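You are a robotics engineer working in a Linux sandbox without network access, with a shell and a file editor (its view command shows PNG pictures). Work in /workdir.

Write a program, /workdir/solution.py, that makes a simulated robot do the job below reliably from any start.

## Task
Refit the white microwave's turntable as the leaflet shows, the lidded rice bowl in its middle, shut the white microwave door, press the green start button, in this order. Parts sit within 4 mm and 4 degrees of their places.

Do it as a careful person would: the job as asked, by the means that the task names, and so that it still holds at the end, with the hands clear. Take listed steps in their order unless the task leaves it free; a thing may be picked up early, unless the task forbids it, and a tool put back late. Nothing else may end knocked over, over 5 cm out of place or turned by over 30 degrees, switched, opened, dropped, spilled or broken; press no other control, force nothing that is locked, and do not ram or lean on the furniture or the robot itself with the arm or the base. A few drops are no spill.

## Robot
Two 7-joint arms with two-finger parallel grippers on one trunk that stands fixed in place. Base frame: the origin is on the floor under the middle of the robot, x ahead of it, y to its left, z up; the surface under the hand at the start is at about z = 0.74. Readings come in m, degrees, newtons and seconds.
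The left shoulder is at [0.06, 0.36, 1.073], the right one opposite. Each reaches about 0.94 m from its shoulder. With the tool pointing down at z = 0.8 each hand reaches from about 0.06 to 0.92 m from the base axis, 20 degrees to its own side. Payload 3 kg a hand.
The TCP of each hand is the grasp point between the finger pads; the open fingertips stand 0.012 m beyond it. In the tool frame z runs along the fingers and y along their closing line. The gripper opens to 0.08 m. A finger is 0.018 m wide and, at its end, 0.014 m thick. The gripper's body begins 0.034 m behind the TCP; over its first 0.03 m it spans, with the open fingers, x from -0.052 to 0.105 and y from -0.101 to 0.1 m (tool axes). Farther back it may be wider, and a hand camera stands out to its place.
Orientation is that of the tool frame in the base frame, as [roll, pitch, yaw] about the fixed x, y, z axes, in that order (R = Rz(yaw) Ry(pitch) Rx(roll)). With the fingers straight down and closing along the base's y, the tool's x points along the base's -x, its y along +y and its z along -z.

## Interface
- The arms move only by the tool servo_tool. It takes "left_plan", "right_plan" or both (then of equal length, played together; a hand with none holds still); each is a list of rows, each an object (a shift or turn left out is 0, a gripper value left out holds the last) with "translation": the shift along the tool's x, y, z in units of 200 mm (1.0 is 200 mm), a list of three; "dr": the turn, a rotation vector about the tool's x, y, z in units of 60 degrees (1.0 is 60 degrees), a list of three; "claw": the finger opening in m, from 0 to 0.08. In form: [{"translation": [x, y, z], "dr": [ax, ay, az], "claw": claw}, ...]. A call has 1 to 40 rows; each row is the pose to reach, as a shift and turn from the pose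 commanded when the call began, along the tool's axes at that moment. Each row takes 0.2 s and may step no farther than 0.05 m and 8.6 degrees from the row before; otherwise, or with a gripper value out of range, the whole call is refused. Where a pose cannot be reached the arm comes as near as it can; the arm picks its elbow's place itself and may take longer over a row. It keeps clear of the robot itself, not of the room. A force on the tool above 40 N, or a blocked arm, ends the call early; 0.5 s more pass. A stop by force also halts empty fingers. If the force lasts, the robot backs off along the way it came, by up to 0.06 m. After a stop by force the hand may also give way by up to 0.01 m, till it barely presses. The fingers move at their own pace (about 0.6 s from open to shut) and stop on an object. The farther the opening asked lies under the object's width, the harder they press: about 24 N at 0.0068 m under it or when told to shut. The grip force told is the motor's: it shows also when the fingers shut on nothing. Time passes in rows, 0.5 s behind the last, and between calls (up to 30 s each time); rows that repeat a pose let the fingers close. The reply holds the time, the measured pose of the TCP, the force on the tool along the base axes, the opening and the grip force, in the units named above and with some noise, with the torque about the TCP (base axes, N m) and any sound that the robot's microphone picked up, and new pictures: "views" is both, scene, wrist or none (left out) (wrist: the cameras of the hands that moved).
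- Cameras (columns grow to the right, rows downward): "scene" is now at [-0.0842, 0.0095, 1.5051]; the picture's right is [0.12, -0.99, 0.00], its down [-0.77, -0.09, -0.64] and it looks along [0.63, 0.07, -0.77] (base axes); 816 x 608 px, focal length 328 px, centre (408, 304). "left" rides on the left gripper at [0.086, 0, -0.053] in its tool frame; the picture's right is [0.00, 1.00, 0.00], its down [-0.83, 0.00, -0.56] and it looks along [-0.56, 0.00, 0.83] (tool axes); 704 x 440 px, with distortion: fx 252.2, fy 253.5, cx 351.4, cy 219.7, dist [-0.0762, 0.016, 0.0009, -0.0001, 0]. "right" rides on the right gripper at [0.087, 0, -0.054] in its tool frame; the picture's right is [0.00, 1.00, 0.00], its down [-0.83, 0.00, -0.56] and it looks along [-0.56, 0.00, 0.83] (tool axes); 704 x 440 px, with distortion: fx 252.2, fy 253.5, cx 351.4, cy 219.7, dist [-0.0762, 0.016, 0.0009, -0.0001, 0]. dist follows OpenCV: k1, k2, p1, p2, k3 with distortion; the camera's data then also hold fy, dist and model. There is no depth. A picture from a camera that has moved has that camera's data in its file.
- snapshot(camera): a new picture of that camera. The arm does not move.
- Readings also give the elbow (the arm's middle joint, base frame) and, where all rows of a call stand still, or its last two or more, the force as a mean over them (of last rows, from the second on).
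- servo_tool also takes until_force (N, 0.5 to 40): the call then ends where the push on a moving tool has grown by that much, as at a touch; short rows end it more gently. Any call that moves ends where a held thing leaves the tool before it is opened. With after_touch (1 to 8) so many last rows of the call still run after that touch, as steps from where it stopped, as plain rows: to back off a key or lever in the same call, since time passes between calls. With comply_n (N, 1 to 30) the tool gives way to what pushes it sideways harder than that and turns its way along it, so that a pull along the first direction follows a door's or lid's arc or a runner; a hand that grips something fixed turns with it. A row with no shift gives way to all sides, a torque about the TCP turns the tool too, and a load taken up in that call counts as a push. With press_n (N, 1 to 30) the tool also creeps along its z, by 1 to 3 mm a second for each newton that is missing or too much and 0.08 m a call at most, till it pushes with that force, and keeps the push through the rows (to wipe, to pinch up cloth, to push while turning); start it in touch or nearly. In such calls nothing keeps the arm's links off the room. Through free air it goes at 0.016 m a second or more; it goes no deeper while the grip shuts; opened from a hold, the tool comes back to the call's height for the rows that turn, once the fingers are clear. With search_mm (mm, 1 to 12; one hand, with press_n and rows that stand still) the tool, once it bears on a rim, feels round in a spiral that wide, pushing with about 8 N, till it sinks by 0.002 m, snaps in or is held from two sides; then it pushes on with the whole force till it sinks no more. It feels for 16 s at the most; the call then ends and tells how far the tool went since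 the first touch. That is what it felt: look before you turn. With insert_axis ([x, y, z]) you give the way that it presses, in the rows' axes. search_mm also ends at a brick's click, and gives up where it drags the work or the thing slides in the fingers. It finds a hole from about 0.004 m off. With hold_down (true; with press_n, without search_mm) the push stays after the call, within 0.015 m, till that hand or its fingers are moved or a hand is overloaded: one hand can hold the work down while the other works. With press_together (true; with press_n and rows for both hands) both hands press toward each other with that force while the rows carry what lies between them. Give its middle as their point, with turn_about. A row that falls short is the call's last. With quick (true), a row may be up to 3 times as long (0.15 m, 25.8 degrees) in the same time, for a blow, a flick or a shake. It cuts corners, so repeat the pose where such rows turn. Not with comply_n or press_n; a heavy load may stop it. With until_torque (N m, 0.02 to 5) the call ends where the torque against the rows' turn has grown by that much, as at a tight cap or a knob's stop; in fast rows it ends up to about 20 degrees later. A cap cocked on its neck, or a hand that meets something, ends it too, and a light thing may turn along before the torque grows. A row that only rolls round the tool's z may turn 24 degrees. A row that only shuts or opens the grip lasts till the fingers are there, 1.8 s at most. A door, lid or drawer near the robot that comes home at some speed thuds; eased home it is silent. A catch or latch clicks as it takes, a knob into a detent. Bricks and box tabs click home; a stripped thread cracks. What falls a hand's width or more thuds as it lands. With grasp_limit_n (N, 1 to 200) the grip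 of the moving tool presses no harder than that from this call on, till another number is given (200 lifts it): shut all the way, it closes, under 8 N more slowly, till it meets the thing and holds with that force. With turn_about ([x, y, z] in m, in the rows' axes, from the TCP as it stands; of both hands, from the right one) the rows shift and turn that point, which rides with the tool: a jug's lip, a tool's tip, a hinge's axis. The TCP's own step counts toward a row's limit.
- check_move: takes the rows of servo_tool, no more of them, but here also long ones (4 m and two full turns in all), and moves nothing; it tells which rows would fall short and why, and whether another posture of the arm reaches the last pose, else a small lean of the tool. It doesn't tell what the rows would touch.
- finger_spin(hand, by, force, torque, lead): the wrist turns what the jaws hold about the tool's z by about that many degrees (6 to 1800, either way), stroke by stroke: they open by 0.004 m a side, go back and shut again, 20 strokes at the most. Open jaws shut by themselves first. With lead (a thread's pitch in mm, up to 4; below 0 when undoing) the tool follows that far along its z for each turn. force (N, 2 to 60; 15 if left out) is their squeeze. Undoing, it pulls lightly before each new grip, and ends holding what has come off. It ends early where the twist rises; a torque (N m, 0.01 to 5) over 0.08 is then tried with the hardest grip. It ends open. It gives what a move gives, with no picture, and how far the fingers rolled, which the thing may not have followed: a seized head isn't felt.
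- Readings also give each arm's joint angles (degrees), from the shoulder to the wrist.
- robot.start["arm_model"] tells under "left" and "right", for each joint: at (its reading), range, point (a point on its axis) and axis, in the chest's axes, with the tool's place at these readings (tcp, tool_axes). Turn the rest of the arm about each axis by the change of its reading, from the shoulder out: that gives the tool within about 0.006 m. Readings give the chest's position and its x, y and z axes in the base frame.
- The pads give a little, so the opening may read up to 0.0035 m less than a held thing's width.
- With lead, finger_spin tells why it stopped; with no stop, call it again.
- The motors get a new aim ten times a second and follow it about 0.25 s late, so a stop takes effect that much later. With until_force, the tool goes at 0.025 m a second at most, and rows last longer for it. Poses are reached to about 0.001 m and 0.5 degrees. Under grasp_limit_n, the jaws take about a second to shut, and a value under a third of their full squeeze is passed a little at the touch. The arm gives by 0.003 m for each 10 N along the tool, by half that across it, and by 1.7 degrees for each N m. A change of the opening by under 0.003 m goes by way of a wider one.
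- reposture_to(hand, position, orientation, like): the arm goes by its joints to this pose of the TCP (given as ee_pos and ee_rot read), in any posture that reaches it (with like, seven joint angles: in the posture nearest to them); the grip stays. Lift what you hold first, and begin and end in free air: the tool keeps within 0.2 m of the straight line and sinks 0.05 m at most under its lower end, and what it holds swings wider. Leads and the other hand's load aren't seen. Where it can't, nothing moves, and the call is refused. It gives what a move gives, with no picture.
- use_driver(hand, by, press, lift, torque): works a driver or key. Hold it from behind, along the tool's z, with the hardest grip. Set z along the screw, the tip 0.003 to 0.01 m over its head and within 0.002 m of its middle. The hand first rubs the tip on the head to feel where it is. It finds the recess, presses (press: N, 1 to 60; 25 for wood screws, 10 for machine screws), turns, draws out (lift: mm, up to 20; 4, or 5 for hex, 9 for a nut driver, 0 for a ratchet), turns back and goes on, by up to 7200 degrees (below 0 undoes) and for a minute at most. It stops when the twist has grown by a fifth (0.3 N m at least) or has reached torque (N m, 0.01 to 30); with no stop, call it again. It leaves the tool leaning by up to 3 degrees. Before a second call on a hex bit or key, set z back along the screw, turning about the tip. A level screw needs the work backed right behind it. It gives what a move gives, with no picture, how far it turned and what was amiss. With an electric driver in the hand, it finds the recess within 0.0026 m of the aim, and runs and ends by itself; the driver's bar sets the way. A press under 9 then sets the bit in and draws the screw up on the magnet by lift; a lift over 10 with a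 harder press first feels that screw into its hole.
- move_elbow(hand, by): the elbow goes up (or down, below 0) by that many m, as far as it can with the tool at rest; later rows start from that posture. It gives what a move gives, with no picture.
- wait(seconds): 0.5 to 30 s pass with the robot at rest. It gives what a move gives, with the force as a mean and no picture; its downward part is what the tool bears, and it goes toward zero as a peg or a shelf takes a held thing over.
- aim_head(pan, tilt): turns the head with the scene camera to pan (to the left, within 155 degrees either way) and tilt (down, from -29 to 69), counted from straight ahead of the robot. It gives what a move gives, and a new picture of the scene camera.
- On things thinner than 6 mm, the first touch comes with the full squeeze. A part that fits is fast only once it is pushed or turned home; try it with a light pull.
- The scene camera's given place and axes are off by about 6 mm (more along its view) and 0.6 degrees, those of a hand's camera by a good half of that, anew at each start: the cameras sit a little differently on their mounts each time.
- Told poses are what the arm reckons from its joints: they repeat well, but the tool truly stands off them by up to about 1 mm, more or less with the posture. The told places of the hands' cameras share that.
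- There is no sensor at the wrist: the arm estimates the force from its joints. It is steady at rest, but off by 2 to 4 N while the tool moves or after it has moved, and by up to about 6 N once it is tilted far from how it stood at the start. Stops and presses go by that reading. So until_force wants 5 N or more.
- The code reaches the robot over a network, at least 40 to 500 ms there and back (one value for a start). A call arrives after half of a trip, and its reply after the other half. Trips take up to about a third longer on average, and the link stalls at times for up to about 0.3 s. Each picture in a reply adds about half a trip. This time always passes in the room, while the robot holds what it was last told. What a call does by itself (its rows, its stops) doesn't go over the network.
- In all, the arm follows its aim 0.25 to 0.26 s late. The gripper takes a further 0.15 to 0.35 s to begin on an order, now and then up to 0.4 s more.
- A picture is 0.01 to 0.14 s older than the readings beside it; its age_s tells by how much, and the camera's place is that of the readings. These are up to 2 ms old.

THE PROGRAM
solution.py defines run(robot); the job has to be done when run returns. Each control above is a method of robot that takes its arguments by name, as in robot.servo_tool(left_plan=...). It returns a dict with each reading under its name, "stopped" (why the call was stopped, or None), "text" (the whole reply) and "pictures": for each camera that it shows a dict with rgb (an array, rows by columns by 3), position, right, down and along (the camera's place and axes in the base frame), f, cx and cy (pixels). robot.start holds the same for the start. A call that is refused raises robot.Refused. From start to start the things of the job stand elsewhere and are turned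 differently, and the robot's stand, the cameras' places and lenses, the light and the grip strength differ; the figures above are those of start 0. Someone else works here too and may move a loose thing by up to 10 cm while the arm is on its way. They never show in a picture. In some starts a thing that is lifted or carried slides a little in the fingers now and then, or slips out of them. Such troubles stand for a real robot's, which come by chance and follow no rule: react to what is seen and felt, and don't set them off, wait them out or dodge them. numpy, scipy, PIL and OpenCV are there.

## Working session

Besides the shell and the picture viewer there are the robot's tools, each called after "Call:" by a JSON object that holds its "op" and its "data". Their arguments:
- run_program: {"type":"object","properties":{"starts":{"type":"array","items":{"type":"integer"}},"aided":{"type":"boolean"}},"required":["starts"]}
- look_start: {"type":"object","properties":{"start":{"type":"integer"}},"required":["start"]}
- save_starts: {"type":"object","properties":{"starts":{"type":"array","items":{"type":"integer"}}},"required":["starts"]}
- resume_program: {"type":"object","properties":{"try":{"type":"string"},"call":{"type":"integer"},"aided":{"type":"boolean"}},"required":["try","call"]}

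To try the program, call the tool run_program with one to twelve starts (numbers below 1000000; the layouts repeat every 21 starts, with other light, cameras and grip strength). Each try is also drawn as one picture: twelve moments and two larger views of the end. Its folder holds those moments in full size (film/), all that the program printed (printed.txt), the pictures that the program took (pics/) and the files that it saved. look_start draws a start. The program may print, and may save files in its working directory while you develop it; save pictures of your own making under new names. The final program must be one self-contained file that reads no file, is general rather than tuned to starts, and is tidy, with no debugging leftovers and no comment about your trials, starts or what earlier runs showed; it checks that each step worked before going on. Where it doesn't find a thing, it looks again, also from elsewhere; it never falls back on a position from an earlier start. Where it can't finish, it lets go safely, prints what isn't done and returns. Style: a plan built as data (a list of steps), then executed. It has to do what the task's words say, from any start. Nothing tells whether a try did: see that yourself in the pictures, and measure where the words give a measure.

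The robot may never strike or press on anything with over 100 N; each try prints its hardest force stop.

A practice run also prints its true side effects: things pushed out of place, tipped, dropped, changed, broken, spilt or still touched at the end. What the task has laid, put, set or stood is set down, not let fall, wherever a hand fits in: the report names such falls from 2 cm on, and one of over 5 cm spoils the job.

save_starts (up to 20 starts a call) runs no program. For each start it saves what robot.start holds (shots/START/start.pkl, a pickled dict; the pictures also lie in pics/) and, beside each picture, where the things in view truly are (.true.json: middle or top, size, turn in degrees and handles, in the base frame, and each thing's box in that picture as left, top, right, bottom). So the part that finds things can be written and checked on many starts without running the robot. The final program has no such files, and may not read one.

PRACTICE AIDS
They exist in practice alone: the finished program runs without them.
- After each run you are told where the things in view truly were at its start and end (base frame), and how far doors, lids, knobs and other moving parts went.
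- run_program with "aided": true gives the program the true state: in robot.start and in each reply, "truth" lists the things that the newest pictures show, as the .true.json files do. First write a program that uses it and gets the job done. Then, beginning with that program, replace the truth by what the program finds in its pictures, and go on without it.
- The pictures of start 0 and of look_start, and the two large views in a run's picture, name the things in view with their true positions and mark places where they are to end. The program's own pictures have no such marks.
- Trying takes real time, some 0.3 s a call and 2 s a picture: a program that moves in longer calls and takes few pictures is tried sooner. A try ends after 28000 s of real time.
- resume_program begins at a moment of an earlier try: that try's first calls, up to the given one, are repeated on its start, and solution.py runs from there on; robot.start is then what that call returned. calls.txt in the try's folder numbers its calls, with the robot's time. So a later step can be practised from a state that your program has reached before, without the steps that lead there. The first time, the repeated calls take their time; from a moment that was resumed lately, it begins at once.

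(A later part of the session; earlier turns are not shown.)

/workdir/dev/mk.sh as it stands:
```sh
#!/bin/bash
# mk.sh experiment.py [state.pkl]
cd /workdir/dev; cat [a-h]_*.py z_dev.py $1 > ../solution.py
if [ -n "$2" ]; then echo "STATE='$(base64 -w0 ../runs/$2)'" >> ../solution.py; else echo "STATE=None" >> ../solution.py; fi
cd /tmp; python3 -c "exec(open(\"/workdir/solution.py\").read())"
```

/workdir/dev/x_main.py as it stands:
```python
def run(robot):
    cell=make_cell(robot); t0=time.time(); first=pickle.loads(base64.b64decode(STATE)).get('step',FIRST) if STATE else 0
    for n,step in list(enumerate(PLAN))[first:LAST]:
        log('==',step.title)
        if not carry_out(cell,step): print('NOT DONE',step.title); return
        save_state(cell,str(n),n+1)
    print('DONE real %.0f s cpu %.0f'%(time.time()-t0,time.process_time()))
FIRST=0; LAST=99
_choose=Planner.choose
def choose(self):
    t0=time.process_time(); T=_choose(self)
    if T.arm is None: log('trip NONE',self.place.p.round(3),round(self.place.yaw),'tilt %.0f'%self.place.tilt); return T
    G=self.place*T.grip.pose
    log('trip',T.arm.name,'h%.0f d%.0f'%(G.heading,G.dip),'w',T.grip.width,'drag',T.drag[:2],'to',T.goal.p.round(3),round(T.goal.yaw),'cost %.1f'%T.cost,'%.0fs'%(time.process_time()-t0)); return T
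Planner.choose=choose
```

```bash
cd /workdir/dev; tail -n +271 g_parts.py
```

```text
        arm, way = roomiest(self.cell, ways)
        arm.move(*way[1:], stride=.006)

    def done(self):
        """Sideways it has to lie exactly, for under the plate it can only be shifted to and fro."""
        aside, yaw = (self.place.p + self.drift(self.place))[1], wrap(self.place.yaw, 120)
        return super().done() and max(abs(aside) / .0014, abs(yaw) / 15) < 1 + self.cell.corrections / 3


class PlateTransfer(Transfer):
    """The plate is taken by its rim, one finger over and one under it, and pivots in that grip."""

    part, hands, drags, carry_height, may_swing = PLATE, ("right",), DRAGS[:1], .915, False
    tolerance, slide = .007, .003
    grips = [Grip(tool(heading(yaw) * -.1035 + UP * .004, yaw, -5, 90), .008) for yaw in range(-180, 180, 4)]

    # Stations of the hand: distance from the plate's axis, height over its underside, dip.
    COME = ((.135, .05, 30), (.12, .032, 30), (.085, .032, 30))
    RAISE = ((.085, .045, 20), (.085, .058, 10), (.085, .07, 0))
    LAY = ((.099, .0615, 0), (.102, .0527, 0), (.102, .049, 5), (.102, .0438, 11),
           (.102, .0342, 20), (.102, .0278, 26), (.1025, .0212, 31), (.103, .0105, 37))
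    SLIP_UNDER = ((.16, .03, 35), (.135, .0168, 35), (.112, .0168, 35))
    SHORT = (-.0105, 0, 0)
    ROUND_PANEL = ((-.22, -.42), (-.29, -.36), (-.325, -.28), (-.33, -.17), (-.285, -.08), (-.22, -.03))

    @staticmethod
    def stations(grip, place, stations):
        yaw = (place * grip.pose).heading
        return [tool(place.p - heading(yaw) * out + UP * up, yaw, dip, 90) for out, up, dip in stations]

    def approach(self, grip, place):
        return self.stations(grip, place, self.SLIP_UNDER if inside(place) else self.COME)

    def lift(self, grip, place, drag):
        if self.within:
            return self.stations(grip, place, self.LAY[-2:-4:-1])
        raised = self.stations(grip, place, self.RAISE)[-1]
        return [raised, raised + UP * (self.carry_height - raised.p[2])]

    def descent(self, grip, goal):
        """Round the panel, with the wrist kept between the two arms' bases, and into the cavity."""
        if self.within:
            return self.stations(grip, goal, self.LAY[-3:-2])
        way, between = [], self.cell.base.apply((.1, .05, 0))
        for x, y in self.ROUND_PANEL:
            yaw = bearing((x, y, 0) - between)
            way.append(tool((x, y, self.carry_height) - .1 * heading(yaw), yaw, 0, 90))
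        over = self.stations(grip, goal + self.SHORT, self.LAY)[0]
        return [*way, over + (-.11, -.008, .05), over + UP * .008, over]

    def crowding(self, way, grip, loaded):
        return super().crowding(way, grip, loaded and not self.within)

    def seatings(self, grip):
        """The hand points straight in, and the studs are to come between the coupler's lobes."""
        yaw = -grip.pose.heading
        yield (wrap(yaw - self.cell.places[COUPLER].yaw, 120) / 10) ** 2, level((0, 0, PLATE.seat), yaw)

    def slips(self, pose):
        about = self.arm.pose
        return [pose.turned(about.R[:, 0], pitch, about.p).turned(about.R[:, 2], roll, about.p)
                for pitch, roll in product(sorted(range(-14, 15, 2), key=abs), (0, -3, 3, -6, 6))]

    def take(self, place, drag):
        arm, grip = self.arm, self.grip
        _, near, under = self.approach(grip, place)
        arm.grip(.02 if self.within else .08)
        self.close_in(near, 10)
        self.close_in(under, 6)
        arm.grip(0, 16 if self.within else 200)
        self.pick_up(arm.pose.inverse() * (place + (.005, 0, 0)) if self.within else grip.pose.inverse())
        if self.within:
            return self.pivot(self.LAY[:-4:-1], 6)
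        arm.move(*self.stations(grip, place, self.RAISE), stride=.005, degrees=2)
        arm.move(self.lift(grip, place, drag)[-1], stride=.01)

    def carry(self, goal):
        """The plate lands short, where it cannot squeeze the ring out, and stays tilted."""
        if not self.within:
            self.arm.move(*self.descent(self.held, goal)[:-1], stride=.02, degrees=4)
            self.arm.grip(0, 16)
            self.pivot(self.LAY[:1], 13)
            self.shift(goal + self.SHORT)
            self.pivot(self.LAY[:-2], 7)

    def shift(self, goal):
        """Slides the plate, which rests on its far side, to a place."""
        arm = self.arm
        arm.move(arm.pose + (goal.p - (arm.pose * arm.hold).p) * (1, 1, 0), stride=.002)

    def pivot(self, stations, tilt):
        """Takes the plate's near side from one station through others, to about this tilt."""
        arm, before = self.arm, self.arm.pose * self.arm.hold
        first, *rest = self.stations(self.grip, level(UP * PLATE.seat, arm.pose.heading - self.grip.pose.heading), stations)
        if rest:
            arm.move(*(pose + (arm.pose.p - first.p) * (1, 1, 0) for pose in rest), stride=.003, degrees=2)
        plate = arm.pose * tool(self.grip.pose.p, self.grip.pose.heading, arm.pose.dip - tilt, 90).inverse()
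        arm.hold = arm.pose.inverse() * (plate + (before.p - plate.p) * (1, 1, 0) if rest else plate)
        self.check_load(arm.look())

    def seat(self, goal):
        """The landing has pushed the ring to the back; the plate goes as far, and draws it forward as it is let down."""
        arm = self.arm
        self.shift(goal + (.001, 0, 0))
        self.check_load(arm.look())
        self.pivot(self.LAY[-3:], 2)
        for aside in ((0, 0, 0), (3, 0, 0), (0, 3, 0), (0, -3, 0), (-3, 0, 0)):
            plate = arm.pose * arm.hold
            self.shift(goal + np.array(aside) / 1000)
            if plate.p[2] - .095 * plate.R[0, 2] < PLATE.seat + .003:
                break
            self.check_load(arm.look())

    def release(self):
        """The upper finger lifts off, and the lower one is drawn out from under the rim."""
        arm = self.arm
        widths = np.array([.004, .008, .008])
        arm.servo([arm.pose + UP * .4 * width for width in widths], arm.opening + widths)
        self.put_down()
        arm.move(arm.pose + (-.035, 0, 0), arm.pose + (-.06, 0, .013), stride=.003)


def bowl_grips():
    """On the wall, from the side, leaning out as the wall does."""
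    for yaw, side in product(range(-90, 91, 15), (-1, 1)):
        point = .0565 * heading(yaw + 90 * side) + UP * .049
        yield Grip(tool(point, yaw, 32).turned(heading(yaw), -18 * side, point), .005)


class BowlTransfer(Transfer):
    part, grips, carry_height, hover, may_swing = BOWL, list(bowl_grips()), .819, .006, False

    def approach(self, grip, place):
        """Over the rim with a low wrist, then down."""
        grasp = place * grip.pose
        above = grasp.turned(grasp.R[:, 1], 14, grasp.p) + UP * .02
        return [above + -.04 * heading(grasp.heading), above, grasp]

    def descent(self, grip, goal):
        """It sinks as soon as it is past the plate's rim."""
        front, over = super().descent(grip, goal)
        if self.within or not inside(goal):
            return [front, over]
        return [front, front + (over.p[0] - front.p[0] - .06, 0, 0), over]

    def bring(self, goal):
        """The hand also makes up for the bowl's tilt."""
        return goal * self.arm.hold.inverse()

    def out_of_the_way(self):
        """The trip to where the bowl least hampers the fetching of the parts that go in before it."""
        earlier = [kind(self.cell, BOWL) for kind in (CouplerTransfer, RingTransfer, PlateTransfer)]
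        hands = np.concatenate([transfer.footprint() for transfer in earlier])
        return self.staged_trip([(3 * penalty((cdist([spot.p[:2]], hands[:, :2]) - hands[:, 3]).min() - .04, .08), spot)
                                 for spot in self.free_spots()])


KNOB = UP * .028


def knob_grip(yaw, dip):
    """On the lid's knob, with the camera hanging down."""
    return Grip(tool(KNOB, yaw, dip, 180) * Pose((-.005, 0, -.008)), .021)


class LidTransfer(Transfer):
    """The hand has to be steep at the counter and low in the cavity, so the knob pivots in the fingers on the way."""

    STEEP, LOW = 47, 22
    part, carry_height, hover, tolerance, leeway = LID, .864, .011, .007, .004
    grips = [knob_grip(*angles) for angles in product(range(-90, 91, 15), (STEEP, LOW))]

    def __init__(self, cell):
        super().__init__(cell)
        self.place = level(self.place.apply(KNOB) - KNOB)

    @staticmethod
    def on_bowl(place):
        return place.p[2] > LID.seat - .02

    def approach(self, grip, place):
        """In the cavity the camera has to hop over the plate's rim."""
        grasp = place * (self.lowered(grip) if self.on_bowl(place) else grip).pose
        steps = ((.04, .014), (.008, .009)) if inside(place) else ((.03, .06), (.012, .025))
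        return [grasp + (UP * up - heading(grasp.heading) * back) for back, up in steps] + [grasp]

    def fetching(self, grip, place, drags):
        return super().fetching(grip, place, drags) if self.on_bowl(place) == (grip.pose.dip < 30) else (np.inf, None)

    def lift(self, grip, place, drag):
        up, aside, high = super().lift(grip, place, drag)
        return [up, high] if self.within else [up, aside, aside + UP * .015, up + (-.27 - place.p[0], 0, .83 - place.p[2])]

    def lowered(self, grip):
        return grip if grip.pose.dip < 35 else knob_grip(grip.pose.heading, self.LOW)

    def seatings(self, grip):
        return super().seatings(self.lowered(grip))

    def levelling(self, grip, goal):
        """The way to the roof's lip, and the hand's swing while the lip holds the lid's far edge down."""
        if self.within:
            return [], []
        lid = level(heading((goal * grip.pose).heading) * -.046 + (FRONT, 0, CEILING - .0128), goal.yaw)
        under = lid * grip.pose
        lead = [under + (-.08, -.04, -.06), under + UP * -.01]
        return lead, [under.turned(under.R[:, 1], degrees, lid.apply(KNOB))
                      for degrees in np.linspace(0, self.LOW - grip.pose.dip, 4)]

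    def passage(self, grip, goal):
        lead, swing = self.levelling(grip, goal)
        return lead + swing

    def descent(self, grip, goal):
        over = goal * self.lowered(grip).pose + UP * self.hover
        return [over, over] if self.within else [over + (-.172, 0, .1), over + (-.133, 0, .002), over]

    def seat_shift(self, view):
        bowl = self.cell.places[BOWL]
        seen, score = refine(view, BOWL_FROM_THE_SIDE, [bowl], .005, (.003, .003, .001, 0, 0, 0))
        log('   ref', seen.p - bowl.p, round(float(score), 2), err(self.cell, BOWL, seen))
        return (seen.p - bowl.p) * (1, 1, 0) * (score > .42)

    def bring(self, goal):
        """Under the roof the wrist has no room to rise."""
        pose = super().bring(goal)
        return pose + UP * min(LID.seat + self.hover + self.grip.pose.p[2] - pose.p[2], 0)

    def carry(self, goal):
        arm = self.arm
        lead, swing = self.levelling(self.held, goal)
        if swing:
            arm.move(*lead, stride=.02, degrees=4)
            self.check_load(arm.look())
            _, swing = self.levelling(self.held, goal)
            arm.grip(0, 5)
            arm.move(*swing, stride=.003, degrees=1.5)
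            arm.grip(0)
            arm.hold = swing[-1].inverse() * swing[0] * arm.hold
            arm.move(arm.pose + UP * -.03)
            self.check_load(arm.look())
        super().carry(goal)
```

```bash
cd /workdir/dev; ./mk.sh x_main.py && echo built
```

```text
built
```

Call:
{"op": "run_program", "data": {"starts": [72,73,74,75,76,77,78,79,80,81,82,83], "aided": true}}

```text
start 72: the program ran to its end; ended at 806 s after 372 calls; force stops 0; side effects: none; picture: runs/054_start72/film.png
truly, at the start (base frame, m): roller ring middle [0.502, 0.132, 0.747], turned -83.0 degrees; small glass turntable middle [0.598, -0.376, 0.784], turned -90.0 degrees; bowl of lemon rice middle [0.442, -0.074, 0.767], turned -90.0 degrees; splatter lid middle [0.495, -0.202, 0.758], turned -90.0 degrees; drive coupler middle [0.494, 0.127, 0.746], turned -85.0 degrees; white microwave door middle [0.402, 0.215, 0.89], turned to 90.0 degrees (shut 0.0, open 90.0); green start button middle [0.566, -0.185, 0.812], slid to -0.0 (shut 0.0, open 0.003); white microwave time dial middle [0.559, -0.163, 0.89], turned to 0.0 degrees (shut 0.0, open 300.0); turntable leaflet middle [0.724, -0.01, 1.153], turned -91.0 degrees; red stop button middle [0.566, -0.141, 0.812], slid to -0.0 (shut 0.0, open 0.003); drying stand middle [0.598, -0.376, 0.76], turned -90.0 degrees
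truly, at the end (base frame, m): roller ring middle [0.734, 0.06, 0.789], turned -101.0 degrees; white microwave door middle [0.583, 0.059, 0.89], turned to -0.0 degrees (shut 0.0, open 90.0); green start button middle [0.566, -0.185, 0.812], slid to -0.0 (shut 0.0, open 0.003); red stop button middle [0.566, -0.141, 0.812], slid to -0.0 (shut 0.0, open 0.003); white microwave time dial middle [0.559, -0.163, 0.89], turned to 0.0 degrees (shut 0.0, open 300.0); drying stand middle [0.596, -0.375, 0.76], turned -91.0 degrees; turntable leaflet middle [0.724, -0.01, 1.153], turned -91.0 degrees
truly, parts that move: white microwave door turns from 0 (shut) to 90 (open) degrees: 90 at the start, -0 to 90 on the way, -0 at the end; green start button slides from 0 (shut) to 3 (open) mm: -0 at the start, -0 to 2.5 on the way, -0 at the end; white microwave time dial turns from 0 (shut) to 300 (open) degrees: 0 at the start, 0 to 0 on the way, 0 at the end; red stop button slides from 0 (shut) to 3 (open) mm: -0 at the start, -0 to -0 on the way, -0 at the end; turntable drive shaft turns from 0 (shut) to 90 (open) degrees: 0 at the start, -0.5 to 0 on the way, -0.5 at the end
lay the roller ring in its track: the roller ring has sagged in the fingers
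DONE real 2358 s cpu 175

start 73: the program ran to its end; ended at 793 s after 331 calls; force stops 0; side effects: none; picture: runs/054_start73/film.png
truly, at the start (base frame, m): roller ring middle [0.491, 0.225, 0.747], turned -102.0 degrees; small glass turntable middle [0.579, -0.311, 0.784], turned -100.0 degrees; bowl of lemon rice middle [0.442, 0.026, 0.767], turned -90.0 degrees; splatter lid middle [0.508, -0.122, 0.758], turned -100.0 degrees; drive coupler middle [0.519, 0.241, 0.746], turned -78.0 degrees; white microwave door middle [0.402, 0.315, 0.89], turned to 90.0 degrees (shut 0.0, open 90.0); green start button middle [0.566, -0.085, 0.812], slid to -0.0 (shut 0.0, open 0.003); white microwave time dial middle [0.559, -0.063, 0.89], turned to 0.0 degrees (shut 0.0, open 300.0); turntable leaflet middle [0.725, 0.103, 1.153], turned -90.0 degrees; red stop button middle [0.566, -0.041, 0.812], slid to -0.0 (shut 0.0, open 0.003); drying stand middle [0.579, -0.311, 0.76], turned -100.0 degrees
truly, at the end (base frame, m): roller ring middle [0.735, 0.16, 0.789], turned -87.0 degrees; drive coupler middle [0.73, 0.163, 0.789], turned 15.0 degrees; white microwave door middle [0.583, 0.159, 0.89], turned to -0.0 degrees (shut 0.0, open 90.0); green start button middle [0.566, -0.085, 0.812], slid to -0.0 (shut 0.0, open 0.003); red stop button middle [0.566, -0.041, 0.812], slid to -0.0 (shut 0.0, open 0.003); white microwave time dial middle [0.559, -0.063, 0.89], turned to 0.0 degrees (shut 0.0, open 300.0); drying stand middle [0.577, -0.31, 0.76], turned -101.0 degrees; turntable leaflet middle [0.725, 0.103, 1.153], turned -90.0 degrees
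truly, parts that move: white microwave door turns from 0 (shut) to 90 (open) degrees: 90 at the start, -0 to 90 on the way, -0 at the end; green start button slides from 0 (shut) to 3 (open) mm: -0 at the start, -0 to 2.5 on the way, -0 at the end; white microwave time dial turns from 0 (shut) to 300 (open) degrees: 0 at the start, 0 to 0 on the way, 0 at the end; red stop button slides from 0 (shut) to 3 (open) mm: -0 at the start, -0 to -0 on the way, -0 at the end; turntable drive shaft turns from 0 (shut) to 90 (open) degrees: 0 at the start, -0.1 to 0.1 on the way, -0.1 at the end
set the glass turntable on the coupler: the hand met something on its way to the glass turntable
set the glass turntable on the coupler: the fingers missed the glass turntable
DONE real 2455 s cpu 203

start 74: the program ran to its end; ended at 700 s after 316 calls; force stops 0; side effects: none; picture: runs/054_start74/film.png
truly, at the start (base frame, m): roller ring middle [0.526, 0.022, 0.747], turned -92.0 degrees; small glass turntable middle [0.674, -0.476, 0.784], turned -84.0 degrees; bowl of lemon rice middle [0.492, -0.174, 0.767], turned -90.0 degrees; splatter lid middle [0.552, -0.315, 0.758], turned -84.0 degrees; drive coupler middle [0.598, -0.125, 0.746], turned -71.0 degrees; white microwave door middle [0.452, 0.115, 0.89], turned to 90.0 degrees (shut 0.0, open 90.0); green start button middle [0.616, -0.285, 0.812], slid to -0.0 (shut 0.0, open 0.003); white microwave time dial middle [0.609, -0.263, 0.89], turned to 0.0 degrees (shut 0.0, open 300.0); red stop button middle [0.616, -0.241, 0.812], slid to -0.0 (shut 0.0, open 0.003); turntable leaflet middle [0.784, -0.106, 1.153], turned -92.0 degrees; drying stand middle [0.674, -0.476, 0.76], turned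 -84.0 degrees
truly, at the end (base frame, m): roller ring middle [0.787, -0.039, 0.789], turned -101.0 degrees; small glass turntable middle [0.785, -0.041, 0.8], turned -61.0 degrees; bowl of lemon rice middle [0.862, -0.043, 0.829], turned -63.0 degrees; splatter lid middle [0.767, -0.044, 0.847], turned -150.0 degrees; drive coupler middle [0.784, -0.038, 0.789], turned -60.0 degrees; white microwave door middle [0.452, 0.115, 0.89], turned to 90.0 degrees (shut 0.0, open 90.0); red stop button middle [0.616, -0.241, 0.812], slid to -0.0 (shut 0.0, open 0.003); white microwave time dial middle [0.609, -0.263, 0.89], turned to 0.0 degrees (shut 0.0, open 300.0); turntable leaflet middle [0.784, -0.106, 1.153], turned -92.0 degrees
truly, parts that move: white microwave door turns from 0 (shut) to 90 (open) degrees: 90 at the start, 90 to 90 on the way, 90 at the end; green start button slides from 0 (shut) to 3 (open) mm: -0 at the start, -0 to -0 on the way, -0 at the end; white microwave time dial turns from 0 (shut) to 300 (open) degrees: 0 at the start, 0 to 0 on the way, 0 at the end; red stop button slides from 0 (shut) to 3 (open) mm: -0 at the start, -0 to -0 on the way, -0 at the end; turntable drive shaft turns from 0 (shut) to 90 (open) degrees: 0 at the start, 0 to 0.1 on the way, 0.1 at the end
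lay the roller ring in its track: the right arm found no free way
put the lid on the bowl: the lid has sagged in the fingers
put the lid on the bowl: there was no free way to fetch the lid
put the lid on the bowl: there was no free way to fetch the lid
put the lid on the bowl: there was no free way to fetch the lid
put the lid on the bowl: there was no free way to fetch the lid
put the lid on the bowl: there was no free way to fetch the lid
put the lid on the bowl: there was no free way to fetch the lid
put the lid on the bowl: there was no free way to fetch the lid
put the lid on the bowl: there was no free way to fetch the lid
NOT DONE put the lid on the bowl

start 75: the program ran to its end; ended at 612 s after 280 calls; force stops 0; side effects: none; picture: runs/054_start75/film.png
truly, at the start (base frame, m): roller ring middle [0.453, 0.176, 0.747], turned -94.0 degrees; small glass turntable middle [0.542, -0.359, 0.784], turned -93.0 degrees; bowl of lemon rice middle [0.401, -0.029, 0.767], turned -85.0 degrees; splatter lid middle [0.449, -0.179, 0.758], turned -93.0 degrees; drive coupler middle [0.509, 0.066, 0.746], turned -100.0 degrees; white microwave door middle [0.352, 0.265, 0.89], turned to 90.0 degrees (shut 0.0, open 90.0); green start button middle [0.516, -0.135, 0.812], slid to -0.0 (shut 0.0, open 0.003); turntable leaflet middle [0.667, 0.055, 1.153], turned -90.0 degrees; white microwave time dial middle [0.509, -0.113, 0.89], turned to 0.0 degrees (shut 0.0, open 300.0); red stop button middle [0.516, -0.091, 0.812], slid to -0.0 (shut 0.0, open 0.003); drying stand middle [0.542, -0.359, 0.76], turned -93.0 degrees
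truly, at the end (base frame, m): roller ring middle [0.685, 0.11, 0.789], turned -79.0 degrees; drive coupler middle [0.68, 0.113, 0.789], turned 9.0 degrees; white microwave door middle [0.533, 0.109, 0.89], turned to -0.0 degrees (shut 0.0, open 90.0); green start button middle [0.516, -0.135, 0.812], slid to -0.0 (shut 0.0, open 0.003); red stop button middle [0.516, -0.091, 0.812], slid to -0.0 (shut 0.0, open 0.003); white microwave time dial middle [0.509, -0.113, 0.89], turned to 0.0 degrees (shut 0.0, open 300.0); drying stand middle [0.541, -0.359, 0.76], turned -94.0 degrees; turntable drive shaft middle [0.681, 0.11, 0.787], turned to 80.6 degrees (shut 0.0, open 90.0); turntable leaflet middle [0.667, 0.055, 1.153], turned -90.0 degrees
truly, parts that move: white microwave door turns from 0 (shut) to 90 (open) degrees: 90 at the start, -0 to 90 on the way, -0 at the end; green start button slides from 0 (shut) to 3 (open) mm: -0 at the start, -0 to 3 on the way, -0 at the end; white microwave time dial turns from 0 (shut) to 300 (open) degrees: 0 at the start, 0 to 0 on the way, 0 at the end; red stop button slides from 0 (shut) to 3 (open) mm: -0 at the start, -0 to -0 on the way, -0 at the end; turntable drive shaft turns from 0 (shut) to 90 (open) degrees: 0 at the start, -0.1 to 80.6 on the way, 80.6 at the end
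put the drive coupler on the shaft: the drive coupler is no longer where it was
DONE real 1771 s cpu 152

start 76: the program ran to its end; ended at 939 s after 396 calls; force stops 0; side effects: vo bowl on the floor; picture: runs/054_start76/film.png
truly, at the start (base frame, m): roller ring middle [0.524, 0.106, 0.747], turned -105.0 degrees; small glass turntable middle [0.613, -0.41, 0.784], turned -96.0 degrees; bowl of lemon rice middle [0.442, -0.074, 0.767], turned -90.0 degrees; splatter lid middle [0.528, -0.227, 0.758], turned -96.0 degrees; drive coupler middle [0.552, -0.029, 0.746], turned -111.0 degrees; white microwave door middle [0.402, 0.215, 0.89], turned to 90.0 degrees (shut 0.0, open 90.0); green start button middle [0.566, -0.185, 0.812], slid to -0.0 (shut 0.0, open 0.003); turntable leaflet middle [0.717, 0.005, 1.153], turned -90.0 degrees; white microwave time dial middle [0.559, -0.163, 0.89], turned to 0.0 degrees (shut 0.0, open 300.0); drying stand middle [0.613, -0.41, 0.76], turned -96.0 degrees; red stop button middle [0.566, -0.141, 0.812], slid to -0.0 (shut 0.0, open 0.003)
truly, at the end (base frame, m): roller ring middle [0.735, 0.06, 0.789], turned -92.0 degrees; small glass turntable middle [0.73, 0.059, 0.8], turned -75.0 degrees; bowl of lemon rice middle [0.386, -0.347, 0.027], turned -2.0 degrees; splatter lid middle [0.528, -0.227, 0.758], turned -96.0 degrees; drive coupler middle [0.734, 0.061, 0.789], turned -72.0 degrees; white microwave door middle [0.402, 0.215, 0.89], turned to 90.0 degrees (shut 0.0, open 90.0); turntable leaflet middle [0.717, 0.005, 1.153], turned -90.0 degrees
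truly, parts that move: white microwave door turns from 0 (shut) to 90 (open) degrees: 90 at the start, 90 to 90 on the way, 90 at the end; green start button slides from 0 (shut) to 3 (open) mm: -0 at the start, -0 to -0 on the way, -0 at the end; white microwave time dial turns from 0 (shut) to 300 (open) degrees: 0 at the start, 0 to 0 on the way, 0 at the end; red stop button slides from 0 (shut) to 3 (open) mm: -0 at the start, -0 to -0 on the way, -0 at the end; turntable drive shaft turns from 0 (shut) to 90 (open) degrees: 0 at the start, 0 to 0 on the way, -0 at the end
put the drive coupler on the shaft: the right arm did not get through: stopped in row 8 (right hand): the held thing left the tool; the commanded pose is now the measured one
lay the roller ring in its track: the roller ring has sagged in the fingers
stand the rice bowl in its middle: the rice bowl has slipped
stand the rice bowl in its middle: the rice bowl was not found
stand the rice bowl in its middle: the rice bowl was not found
stand the rice bowl in its middle: the rice bowl was not found
stand the rice bowl in its middle: the rice bowl was not found
stand the rice bowl in its middle: the rice bowl was not found
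stand the rice bowl in its middle: the rice bowl was not found
stand the rice bowl in its middle: the rice bowl was not found
NOT DONE stand the rice bowl in its middle

start 77: the program ran to its end; ended at 1535 s after 677 calls; force stops 0; side effects: none; picture: runs/054_start77/film.png
truly, at the start (base frame, m): roller ring middle [0.575, 0.019, 0.747], turned -89.0 degrees; small glass turntable middle [0.666, -0.492, 0.784], turned -88.0 degrees; bowl of lemon rice middle [0.492, -0.174, 0.767], turned -90.0 degrees; splatter lid middle [0.558, -0.32, 0.758], turned -88.0 degrees; drive coupler middle [0.418, -0.067, 0.746], turned 90.0 degrees; white microwave door middle [0.452, 0.115, 0.89], turned to 90.0 degrees (shut 0.0, open 90.0); green start button middle [0.616, -0.285, 0.812], slid to -0.0 (shut 0.0, open 0.003); white microwave time dial middle [0.609, -0.263, 0.89], turned to 0.0 degrees (shut 0.0, open 300.0); red stop button middle [0.616, -0.241, 0.812], slid to -0.0 (shut 0.0, open 0.003); turntable leaflet middle [0.805, -0.1, 1.153], turned -88.0 degrees; drying stand middle [0.666, -0.492, 0.76], turned -88.0 degrees
truly, at the end (base frame, m): roller ring middle [0.775, -0.086, 0.789], turned -88.0 degrees; small glass turntable middle [0.778, -0.042, 0.8], turned -27.0 degrees; bowl of lemon rice middle [0.776, -0.047, 0.828], turned -93.0 degrees; splatter lid middle [0.775, -0.048, 0.866], turned -146.0 degrees; drive coupler middle [0.409, -0.068, 0.746], turned 89.0 degrees; white microwave door middle [0.452, 0.115, 0.89], turned to 90.0 degrees (shut 0.0, open 90.0); turntable drive shaft middle [0.781, -0.04, 0.787], turned to -0.0 degrees (shut 0.0, open 90.0); red stop button middle [0.616, -0.241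, 0.812], slid to -0.0 (shut 0.0, open 0.003); turntable leaflet middle [0.805, -0.1, 1.153], turned -88.0 degrees
truly, parts that move: white microwave door turns from 0 (shut) to 90 (open) degrees: 90 at the start, 90 to 90 on the way, 90 at the end; green start button slides from 0 (shut) to 3 (open) mm: -0 at the start, -0 to -0 on the way, -0 at the end; white microwave time dial turns from 0 (shut) to 300 (open) degrees: 0 at the start, 0 to 0 on the way, 0 at the end; red stop button slides from 0 (shut) to 3 (open) mm: -0 at the start, -0 to -0 on the way, -0 at the end; turntable drive shaft turns from 0 (shut) to 90 (open) degrees: 0 at the start, 0 to 0 on the way, -0 at the end
put the drive coupler on the shaft: the drive coupler is no longer where it was
put the drive coupler on the shaft: the drive coupler is no longer where it was
put the drive coupler on the shaft: the drive coupler is no longer where it was
put the drive coupler on the shaft: the drive coupler is no longer where it was
put the drive coupler on the shaft: the drive coupler is no longer where it was
lay the roller ring in its track: the right arm did not get through: stopped in row 8 (right hand): the held thing left the tool; the commanded pose is now the measured one
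put the lid on the bowl: the right arm found no free way
put the lid on the bowl: the lid has slipped
NOT DONE put the lid on the bowl

start 78: the program ran to its end; ended at 695 s after 278 calls; force stops 0; side effects: none; picture: runs/054_start78/film.png
truly, at the start (base frame, m): roller ring middle [0.434, 0.135, 0.747], turned -90.0 degrees; small glass turntable middle [0.645, -0.331, 0.784], turned -76.0 degrees; bowl of lemon rice middle [0.407, -0.028, 0.767], turned -94.0 degrees; splatter lid middle [0.502, -0.188, 0.758], turned -76.0 degrees; drive coupler middle [0.456, 0.109, 0.746], turned -64.0 degrees; white microwave door middle [0.352, 0.265, 0.89], turned to 90.0 degrees (shut 0.0, open 90.0); green start button middle [0.516, -0.135, 0.812], slid to -0.0 (shut 0.0, open 0.003); white microwave time dial middle [0.509, -0.113, 0.89], turned to 0.0 degrees (shut 0.0, open 300.0); turntable leaflet middle [0.672, 0.049, 1.153], turned -89.0 degrees; red stop button middle [0.516, -0.091, 0.812], slid to -0.0 (shut 0.0, open 0.003); drying stand middle [0.645, -0.331, 0.76], turned -76.0 degrees
truly, at the end (base frame, m): roller ring middle [0.688, 0.108, 0.789], turned -100.0 degrees; drive coupler middle [0.679, 0.107, 0.789], turned 142.0 degrees; white microwave door middle [0.533, 0.109, 0.89], turned to -0.0 degrees (shut 0.0, open 90.0); green start button middle [0.516, -0.135, 0.812], slid to -0.0 (shut 0.0, open 0.003); red stop button middle [0.516, -0.091, 0.812], slid to -0.0 (shut 0.0, open 0.003); white microwave time dial middle [0.509, -0.113, 0.89], turned to 0.0 degrees (shut 0.0, open 300.0); drying stand middle [0.643, -0.331, 0.76], turned -76.0 degrees; turntable leaflet middle [0.672, 0.049, 1.153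], turned -89.0 degrees
truly, parts that move: white microwave door turns from 0 (shut) to 90 (open) degrees: 90 at the start, 0 to 90 on the way, -0 at the end; green start button slides from 0 (shut) to 3 (open) mm: -0 at the start, -0 to 2.4 on the way, -0 at the end; white microwave time dial turns from 0 (shut) to 300 (open) degrees: 0 at the start, 0 to 0 on the way, 0 at the end; red stop button slides from 0 (shut) to 3 (open) mm: -0 at the start, -0 to -0 on the way, -0 at the end; turntable drive shaft turns from 0 (shut) to 90 (open) degrees: 0 at the start, 0 to 0.6 on the way, 0.6 at the end
put the drive coupler on the shaft: the fingers missed the drive coupler
DONE real 2141 s cpu 262

start 79: the program ran to its end; ended at 798 s after 357 calls; force stops 0; side effects: none; picture: runs/054_start79/film.png
truly, at the start (base frame, m): roller ring middle [0.539, 0.079, 0.747], turned -76.0 degrees; small glass turntable middle [0.672, -0.444, 0.784], turned -95.0 degrees; bowl of lemon rice middle [0.492, -0.124, 0.767], turned -90.0 degrees; splatter lid middle [0.583, -0.262, 0.758], turned -95.0 degrees; drive coupler middle [0.562, 0.094, 0.746], turned -55.0 degrees; white microwave door middle [0.452, 0.165, 0.89], turned to 90.0 degrees (shut 0.0, open 90.0); green start button middle [0.616, -0.235, 0.812], slid to -0.0 (shut 0.0, open 0.003); white microwave time dial middle [0.609, -0.213, 0.89], turned to 0.0 degrees (shut 0.0, open 300.0); red stop button middle [0.616, -0.191, 0.812], slid to -0.0 (shut 0.0, open 0.003); turntable leaflet middle [0.785, -0.054, 1.153], turned -92.0 degrees; drying stand middle [0.672, -0.444, 0.76], turned -95.0 degrees
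truly, at the end (base frame, m): roller ring middle [0.744, 0.017, 0.789], turned -90.0 degrees; small glass turntable middle [0.78, 0.011, 0.799], turned 28.0 degrees; bowl of lemon rice middle [0.78, 0.01, 0.828], turned 36.0 degrees; splatter lid middle [0.779, 0.01, 0.866], turned 31.0 degrees; drive coupler middle [0.779, 0.013, 0.789], turned 33.0 degrees; white microwave door middle [0.633, 0.009, 0.89], turned to -0.0 degrees (shut 0.0, open 90.0); green start button middle [0.616, -0.235, 0.812], slid to -0.0 (shut 0.0, open 0.003); red stop button middle [0.616, -0.191, 0.812], slid to -0.0 (shut 0.0, open 0.003); white microwave time dial middle [0.609, -0.213, 0.89], turned to 0.0 degrees (shut 0.0, open 300.0); drying stand middle [0.669, -0.442, 0.76], turned -96.0 degrees; turntable leaflet middle [0.785, -0.054, 1.153], turned -92.0 degrees
truly, parts that move: white microwave door turns from 0 (shut) to 90 (open) degrees: 90 at the start, -0 to 90 on the way, -0 at the end; green start button slides from 0 (shut) to 3 (open) mm: -0 at the start, -0 to 2.6 on the way, -0 at the end; white microwave time dial turns from 0 (shut) to 300 (open) degrees: 0 at the start, 0 to 0 on the way, 0 at the end; red stop button slides from 0 (shut) to 3 (open) mm: -0 at the start, -0 to -0 on the way, -0 at the end; turntable drive shaft turns from 0 (shut) to 90 (open) degrees: 0 at the start, -1.8 to 19.4 on the way, 13.2 at the end
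put the drive coupler on the shaft: the roller ring has come into the way
lay the roller ring in its track: there was no free way to fetch the roller ring
put the lid on the bowl: the lid has sagged in the fingers
DONE real 2352 s cpu 207

start 80: the program ran to its end; ended at 662 s after 270 calls; force stops 0; side effects: none; picture: runs/054_start80/film.png
truly, at the start (base frame, m): roller ring middle [0.528, 0.063, 0.747], turned -81.0 degrees; small glass turntable middle [0.699, -0.459, 0.784], turned -94.0 degrees; bowl of lemon rice middle [0.492, -0.124, 0.767], turned -90.0 degrees; splatter lid middle [0.61, -0.278, 0.758], turned -94.0 degrees; drive coupler middle [0.492, 0.045, 0.746], turned -89.0 degrees; white microwave door middle [0.452, 0.165, 0.89], turned to 90.0 degrees (shut 0.0, open 90.0); green start button middle [0.616, -0.235, 0.812], slid to -0.0 (shut 0.0, open 0.003); white microwave time dial middle [0.609, -0.213, 0.89], turned to 0.0 degrees (shut 0.0, open 300.0); turntable leaflet middle [0.785, -0.055, 1.153], turned -87.0 degrees; red stop button middle [0.616, -0.191, 0.812], slid to -0.0 (shut 0.0, open 0.003); turntable drive shaft middle [0.781, 0.01, 0.787], turned to 0.0 degrees (shut 0.0, open 90.0); drying stand middle [0.699, -0.459, 0.76], turned -94.0 degrees
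truly, at the end (base frame, m): drive coupler middle [0.779, 0.013, 0.789], turned 34.0 degrees; white microwave door middle [0.633, 0.01, 0.89], turned to -0.0 degrees (shut 0.0, open 90.0); green start button middle [0.616, -0.235, 0.812], slid to -0.0 (shut 0.0, open 0.003); red stop button middle [0.616, -0.191, 0.812], slid to -0.0 (shut 0.0, open 0.003); white microwave time dial middle [0.609, -0.213, 0.89], turned to 0.0 degrees (shut 0.0, open 300.0); drying stand middle [0.698, -0.458, 0.76], turned -95.0 degrees; turntable drive shaft middle [0.781, 0.01, 0.787], turned to 113.6 degrees (shut 0.0, open 90.0); turntable leaflet middle [0.785, -0.055, 1.153], turned -87.0 degrees
truly, parts that move: white microwave door turns from 0 (shut) to 90 (open) degrees: 90 at the start, 0 to 90 on the way, -0 at the end; green start button slides from 0 (shut) to 3 (open) mm: -0 at the start, -0 to 2.5 on the way, -0 at the end; white microwave time dial turns from 0 (shut) to 300 (open) degrees: 0 at the start, 0 to 0 on the way, 0 at the end; red stop button slides from 0 (shut) to 3 (open) mm: -0 at the start, -0 to -0 on the way, -0 at the end; turntable drive shaft turns from 0 (shut) to 90 (open) degrees: 0 at the start, 0 to 113.6 on the way, 113.6 at the end
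put the drive coupler on the shaft: the drive coupler is no longer where it was
DONE real 1833 s cpu 158

start 81: the program ran to its end; ended at 584 s after 265 calls; force stops 0; side effects: none; picture: runs/054_start81/film.png
truly, at the start (base frame, m): roller ring middle [0.553, 0.176, 0.747], turned -83.0 degrees; small glass turntable middle [0.718, -0.327, 0.784], turned -83.0 degrees; bowl of lemon rice middle [0.492, -0.024, 0.767], turned -90.0 degrees; splatter lid middle [0.594, -0.167, 0.758], turned -83.0 degrees; drive coupler middle [0.638, 0.011, 0.746], turned -73.0 degrees; white microwave door middle [0.452, 0.265, 0.89], turned to 90.0 degrees (shut 0.0, open 90.0); green start button middle [0.616, -0.135, 0.812], slid to -0.0 (shut 0.0, open 0.003); white microwave time dial middle [0.609, -0.113, 0.89], turned to 0.0 degrees (shut 0.0, open 300.0); red stop button middle [0.616, -0.091, 0.812], slid to -0.0 (shut 0.0, open 0.003); turntable leaflet middle [0.767, 0.055, 1.153], turned -90.0 degrees; drying stand middle [0.718, -0.327, 0.76], turned -83.0 degrees
truly, at the end (base frame, m): roller ring middle [0.787, 0.109, 0.789], turned -100.0 degrees; white microwave door middle [0.633, 0.109, 0.89], turned to -0.0 degrees (shut 0.0, open 90.0); green start button middle [0.616, -0.135, 0.812], slid to -0.0 (shut 0.0, open 0.003); red stop button middle [0.616, -0.091, 0.812], slid to -0.0 (shut 0.0, open 0.003); white microwave time dial middle [0.609, -0.113, 0.89], turned to 0.0 degrees (shut 0.0, open 300.0); drying stand middle [0.716, -0.326, 0.76], turned -84.0 degrees; turntable leaflet middle [0.767, 0.055, 1.153], turned -90.0 degrees
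truly, parts that move: white microwave door turns from 0 (shut) to 90 (open) degrees: 90 at the start, -0 to 90 on the way, -0 at the end; green start button slides from 0 (shut) to 3 (open) mm: -0 at the start, -0 to 2.4 on the way, -0 at the end; white microwave time dial turns from 0 (shut) to 300 (open) degrees: 0 at the start, 0 to 0 on the way, 0 at the end; red stop button slides from 0 (shut) to 3 (open) mm: -0 at the start, -0 to -0 on the way, -0 at the end; turntable drive shaft turns from 0 (shut) to 90 (open) degrees: 0 at the start, 0 to 0.1 on the way, 0.1 at the end
DONE real 1687 s cpu 160

start 82: the program ran to its end; ended at 692 s after 285 calls; force stops 0; side effects: none; picture: runs/054_start82/film.png
truly, at the start (base frame, m): roller ring middle [0.551, 0.171, 0.747], turned -87.0 degrees; small glass turntable middle [0.679, -0.338, 0.784], turned -91.0 degrees; bowl of lemon rice middle [0.492, -0.024, 0.767], turned -90.0 degrees; splatter lid middle [0.579, -0.162, 0.758], turned -91.0 degrees; drive coupler middle [0.591, 0.014, 0.746], turned -57.0 degrees; white microwave door middle [0.452, 0.265, 0.89], turned to 90.0 degrees (shut 0.0, open 90.0); green start button middle [0.616, -0.135, 0.812], slid to -0.0 (shut 0.0, open 0.003); turntable leaflet middle [0.769, 0.045, 1.153], turned -90.0 degrees; white microwave time dial middle [0.609, -0.113, 0.89], turned to 0.0 degrees (shut 0.0, open 300.0); drying stand middle [0.679, -0.338, 0.76], turned -91.0 degrees; turntable drive shaft middle [0.781, 0.11, 0.787], turned to 0.0 degrees (shut 0.0, open 90.0); red stop button middle [0.616, -0.091, 0.812], slid to -0.0 (shut 0.0, open 0.003)
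truly, at the end (base frame, m): roller ring middle [0.785, 0.11, 0.789], turned -101.0 degrees; white microwave door middle [0.633, 0.109, 0.89], turned to -0.0 degrees (shut 0.0, open 90.0); green start button middle [0.616, -0.135, 0.812], slid to -0.0 (shut 0.0, open 0.003); red stop button middle [0.616, -0.091, 0.812], slid to -0.0 (shut 0.0, open 0.003); white microwave time dial middle [0.609, -0.113, 0.89], turned to 0.0 degrees (shut 0.0, open 300.0); drying stand middle [0.677, -0.337, 0.76], turned -93.0 degrees; turntable leaflet middle [0.769, 0.045, 1.153], turned -90.0 degrees
truly, parts that move: white microwave door turns from 0 (shut) to 90 (open) degrees: 90 at the start, 0 to 90 on the way, -0 at the end; green start button slides from 0 (shut) to 3 (open) mm: -0 at the start, -0 to 2.4 on the way, -0 at the end; white microwave time dial turns from 0 (shut) to 300 (open) degrees: 0 at the start, 0 to 0 on the way, 0 at the end; turntable drive shaft turns from 0 (shut) to 90 (open) degrees: 0 at the start, 0 to 0.9 on the way, 0.9 at the end; red stop button slides from 0 (shut) to 3 (open) mm: -0 at the start, -0 to -0 on the way, -0 at the end
lay the roller ring in its track: there was no free way to fetch the roller ring
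DONE real 2092 s cpu 205

start 83: the program ran to its end; ended at 1033 s after 393 calls; force stops 0; side effects: none; picture: runs/054_start83/film.png
truly, at the start (base frame, m): roller ring middle [0.474, 0.176, 0.747], turned 135.0 degrees; small glass turntable middle [0.577, -0.351, 0.784], turned -90.0 degrees; bowl of lemon rice middle [0.37, -0.033, 0.767], turned -92.0 degrees; splatter lid middle [0.473, -0.177, 0.758], turned -90.0 degrees; drive coupler middle [0.506, -0.049, 0.746], turned -94.0 degrees; white microwave door middle [0.352, 0.265, 0.89], turned to 90.0 degrees (shut 0.0, open 90.0); green start button middle [0.516, -0.135, 0.812], slid to -0.0 (shut 0.0, open 0.003); turntable leaflet middle [0.673, 0.045, 1.153], turned -92.0 degrees; white microwave time dial middle [0.509, -0.113, 0.89], turned to 0.0 degrees (shut 0.0, open 300.0); red stop button middle [0.516, -0.091, 0.812], slid to -0.0 (shut 0.0, open 0.003); drying stand middle [0.577, -0.351, 0.76], turned -90.0 degrees
truly, at the end (base frame, m): roller ring middle [0.679, 0.106, 0.789], turned 160.0 degrees; white microwave door middle [0.533, 0.109, 0.89], turned to -0.0 degrees (shut 0.0, open 90.0); green start button middle [0.516, -0.135, 0.812], slid to -0.0 (shut 0.0, open 0.003); red stop button middle [0.516, -0.091, 0.812], slid to -0.0 (shut 0.0, open 0.003); white microwave time dial middle [0.509, -0.113, 0.89], turned to 0.0 degrees (shut 0.0, open 300.0); drying stand middle [0.575, -0.351, 0.76], turned -91.0 degrees; turntable leaflet middle [0.673, 0.045, 1.153], turned -92.0 degrees
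truly, parts that move: white microwave door turns from 0 (shut) to 90 (open) degrees: 90 at the start, -0 to 90 on the way, -0 at the end; green start button slides from 0 (shut) to 3 (open) mm: -0 at the start, -0 to 2.6 on the way, -0 at the end; white microwave time dial turns from 0 (shut) to 300 (open) degrees: 0 at the start, 0 to 0 on the way, 0 at the end; red stop button slides from 0 (shut) to 3 (open) mm: -0 at the start, -0 to -0 on the way, -0 at the end; turntable drive shaft turns from 0 (shut) to 90 (open) degrees: 0 at the start, 0 to 0.1 on the way, 0.1 at the end
put the drive coupler on the shaft: the right arm could not take up its posture
lay the roller ring in its track: the left arm did not get through: stopped in row 8 (left hand): the held thing left the tool; the commanded pose is now the measured one
lay the roller ring in its track: the roller ring has sagged in the fingers
DONE real 3193 s cpu 254
```

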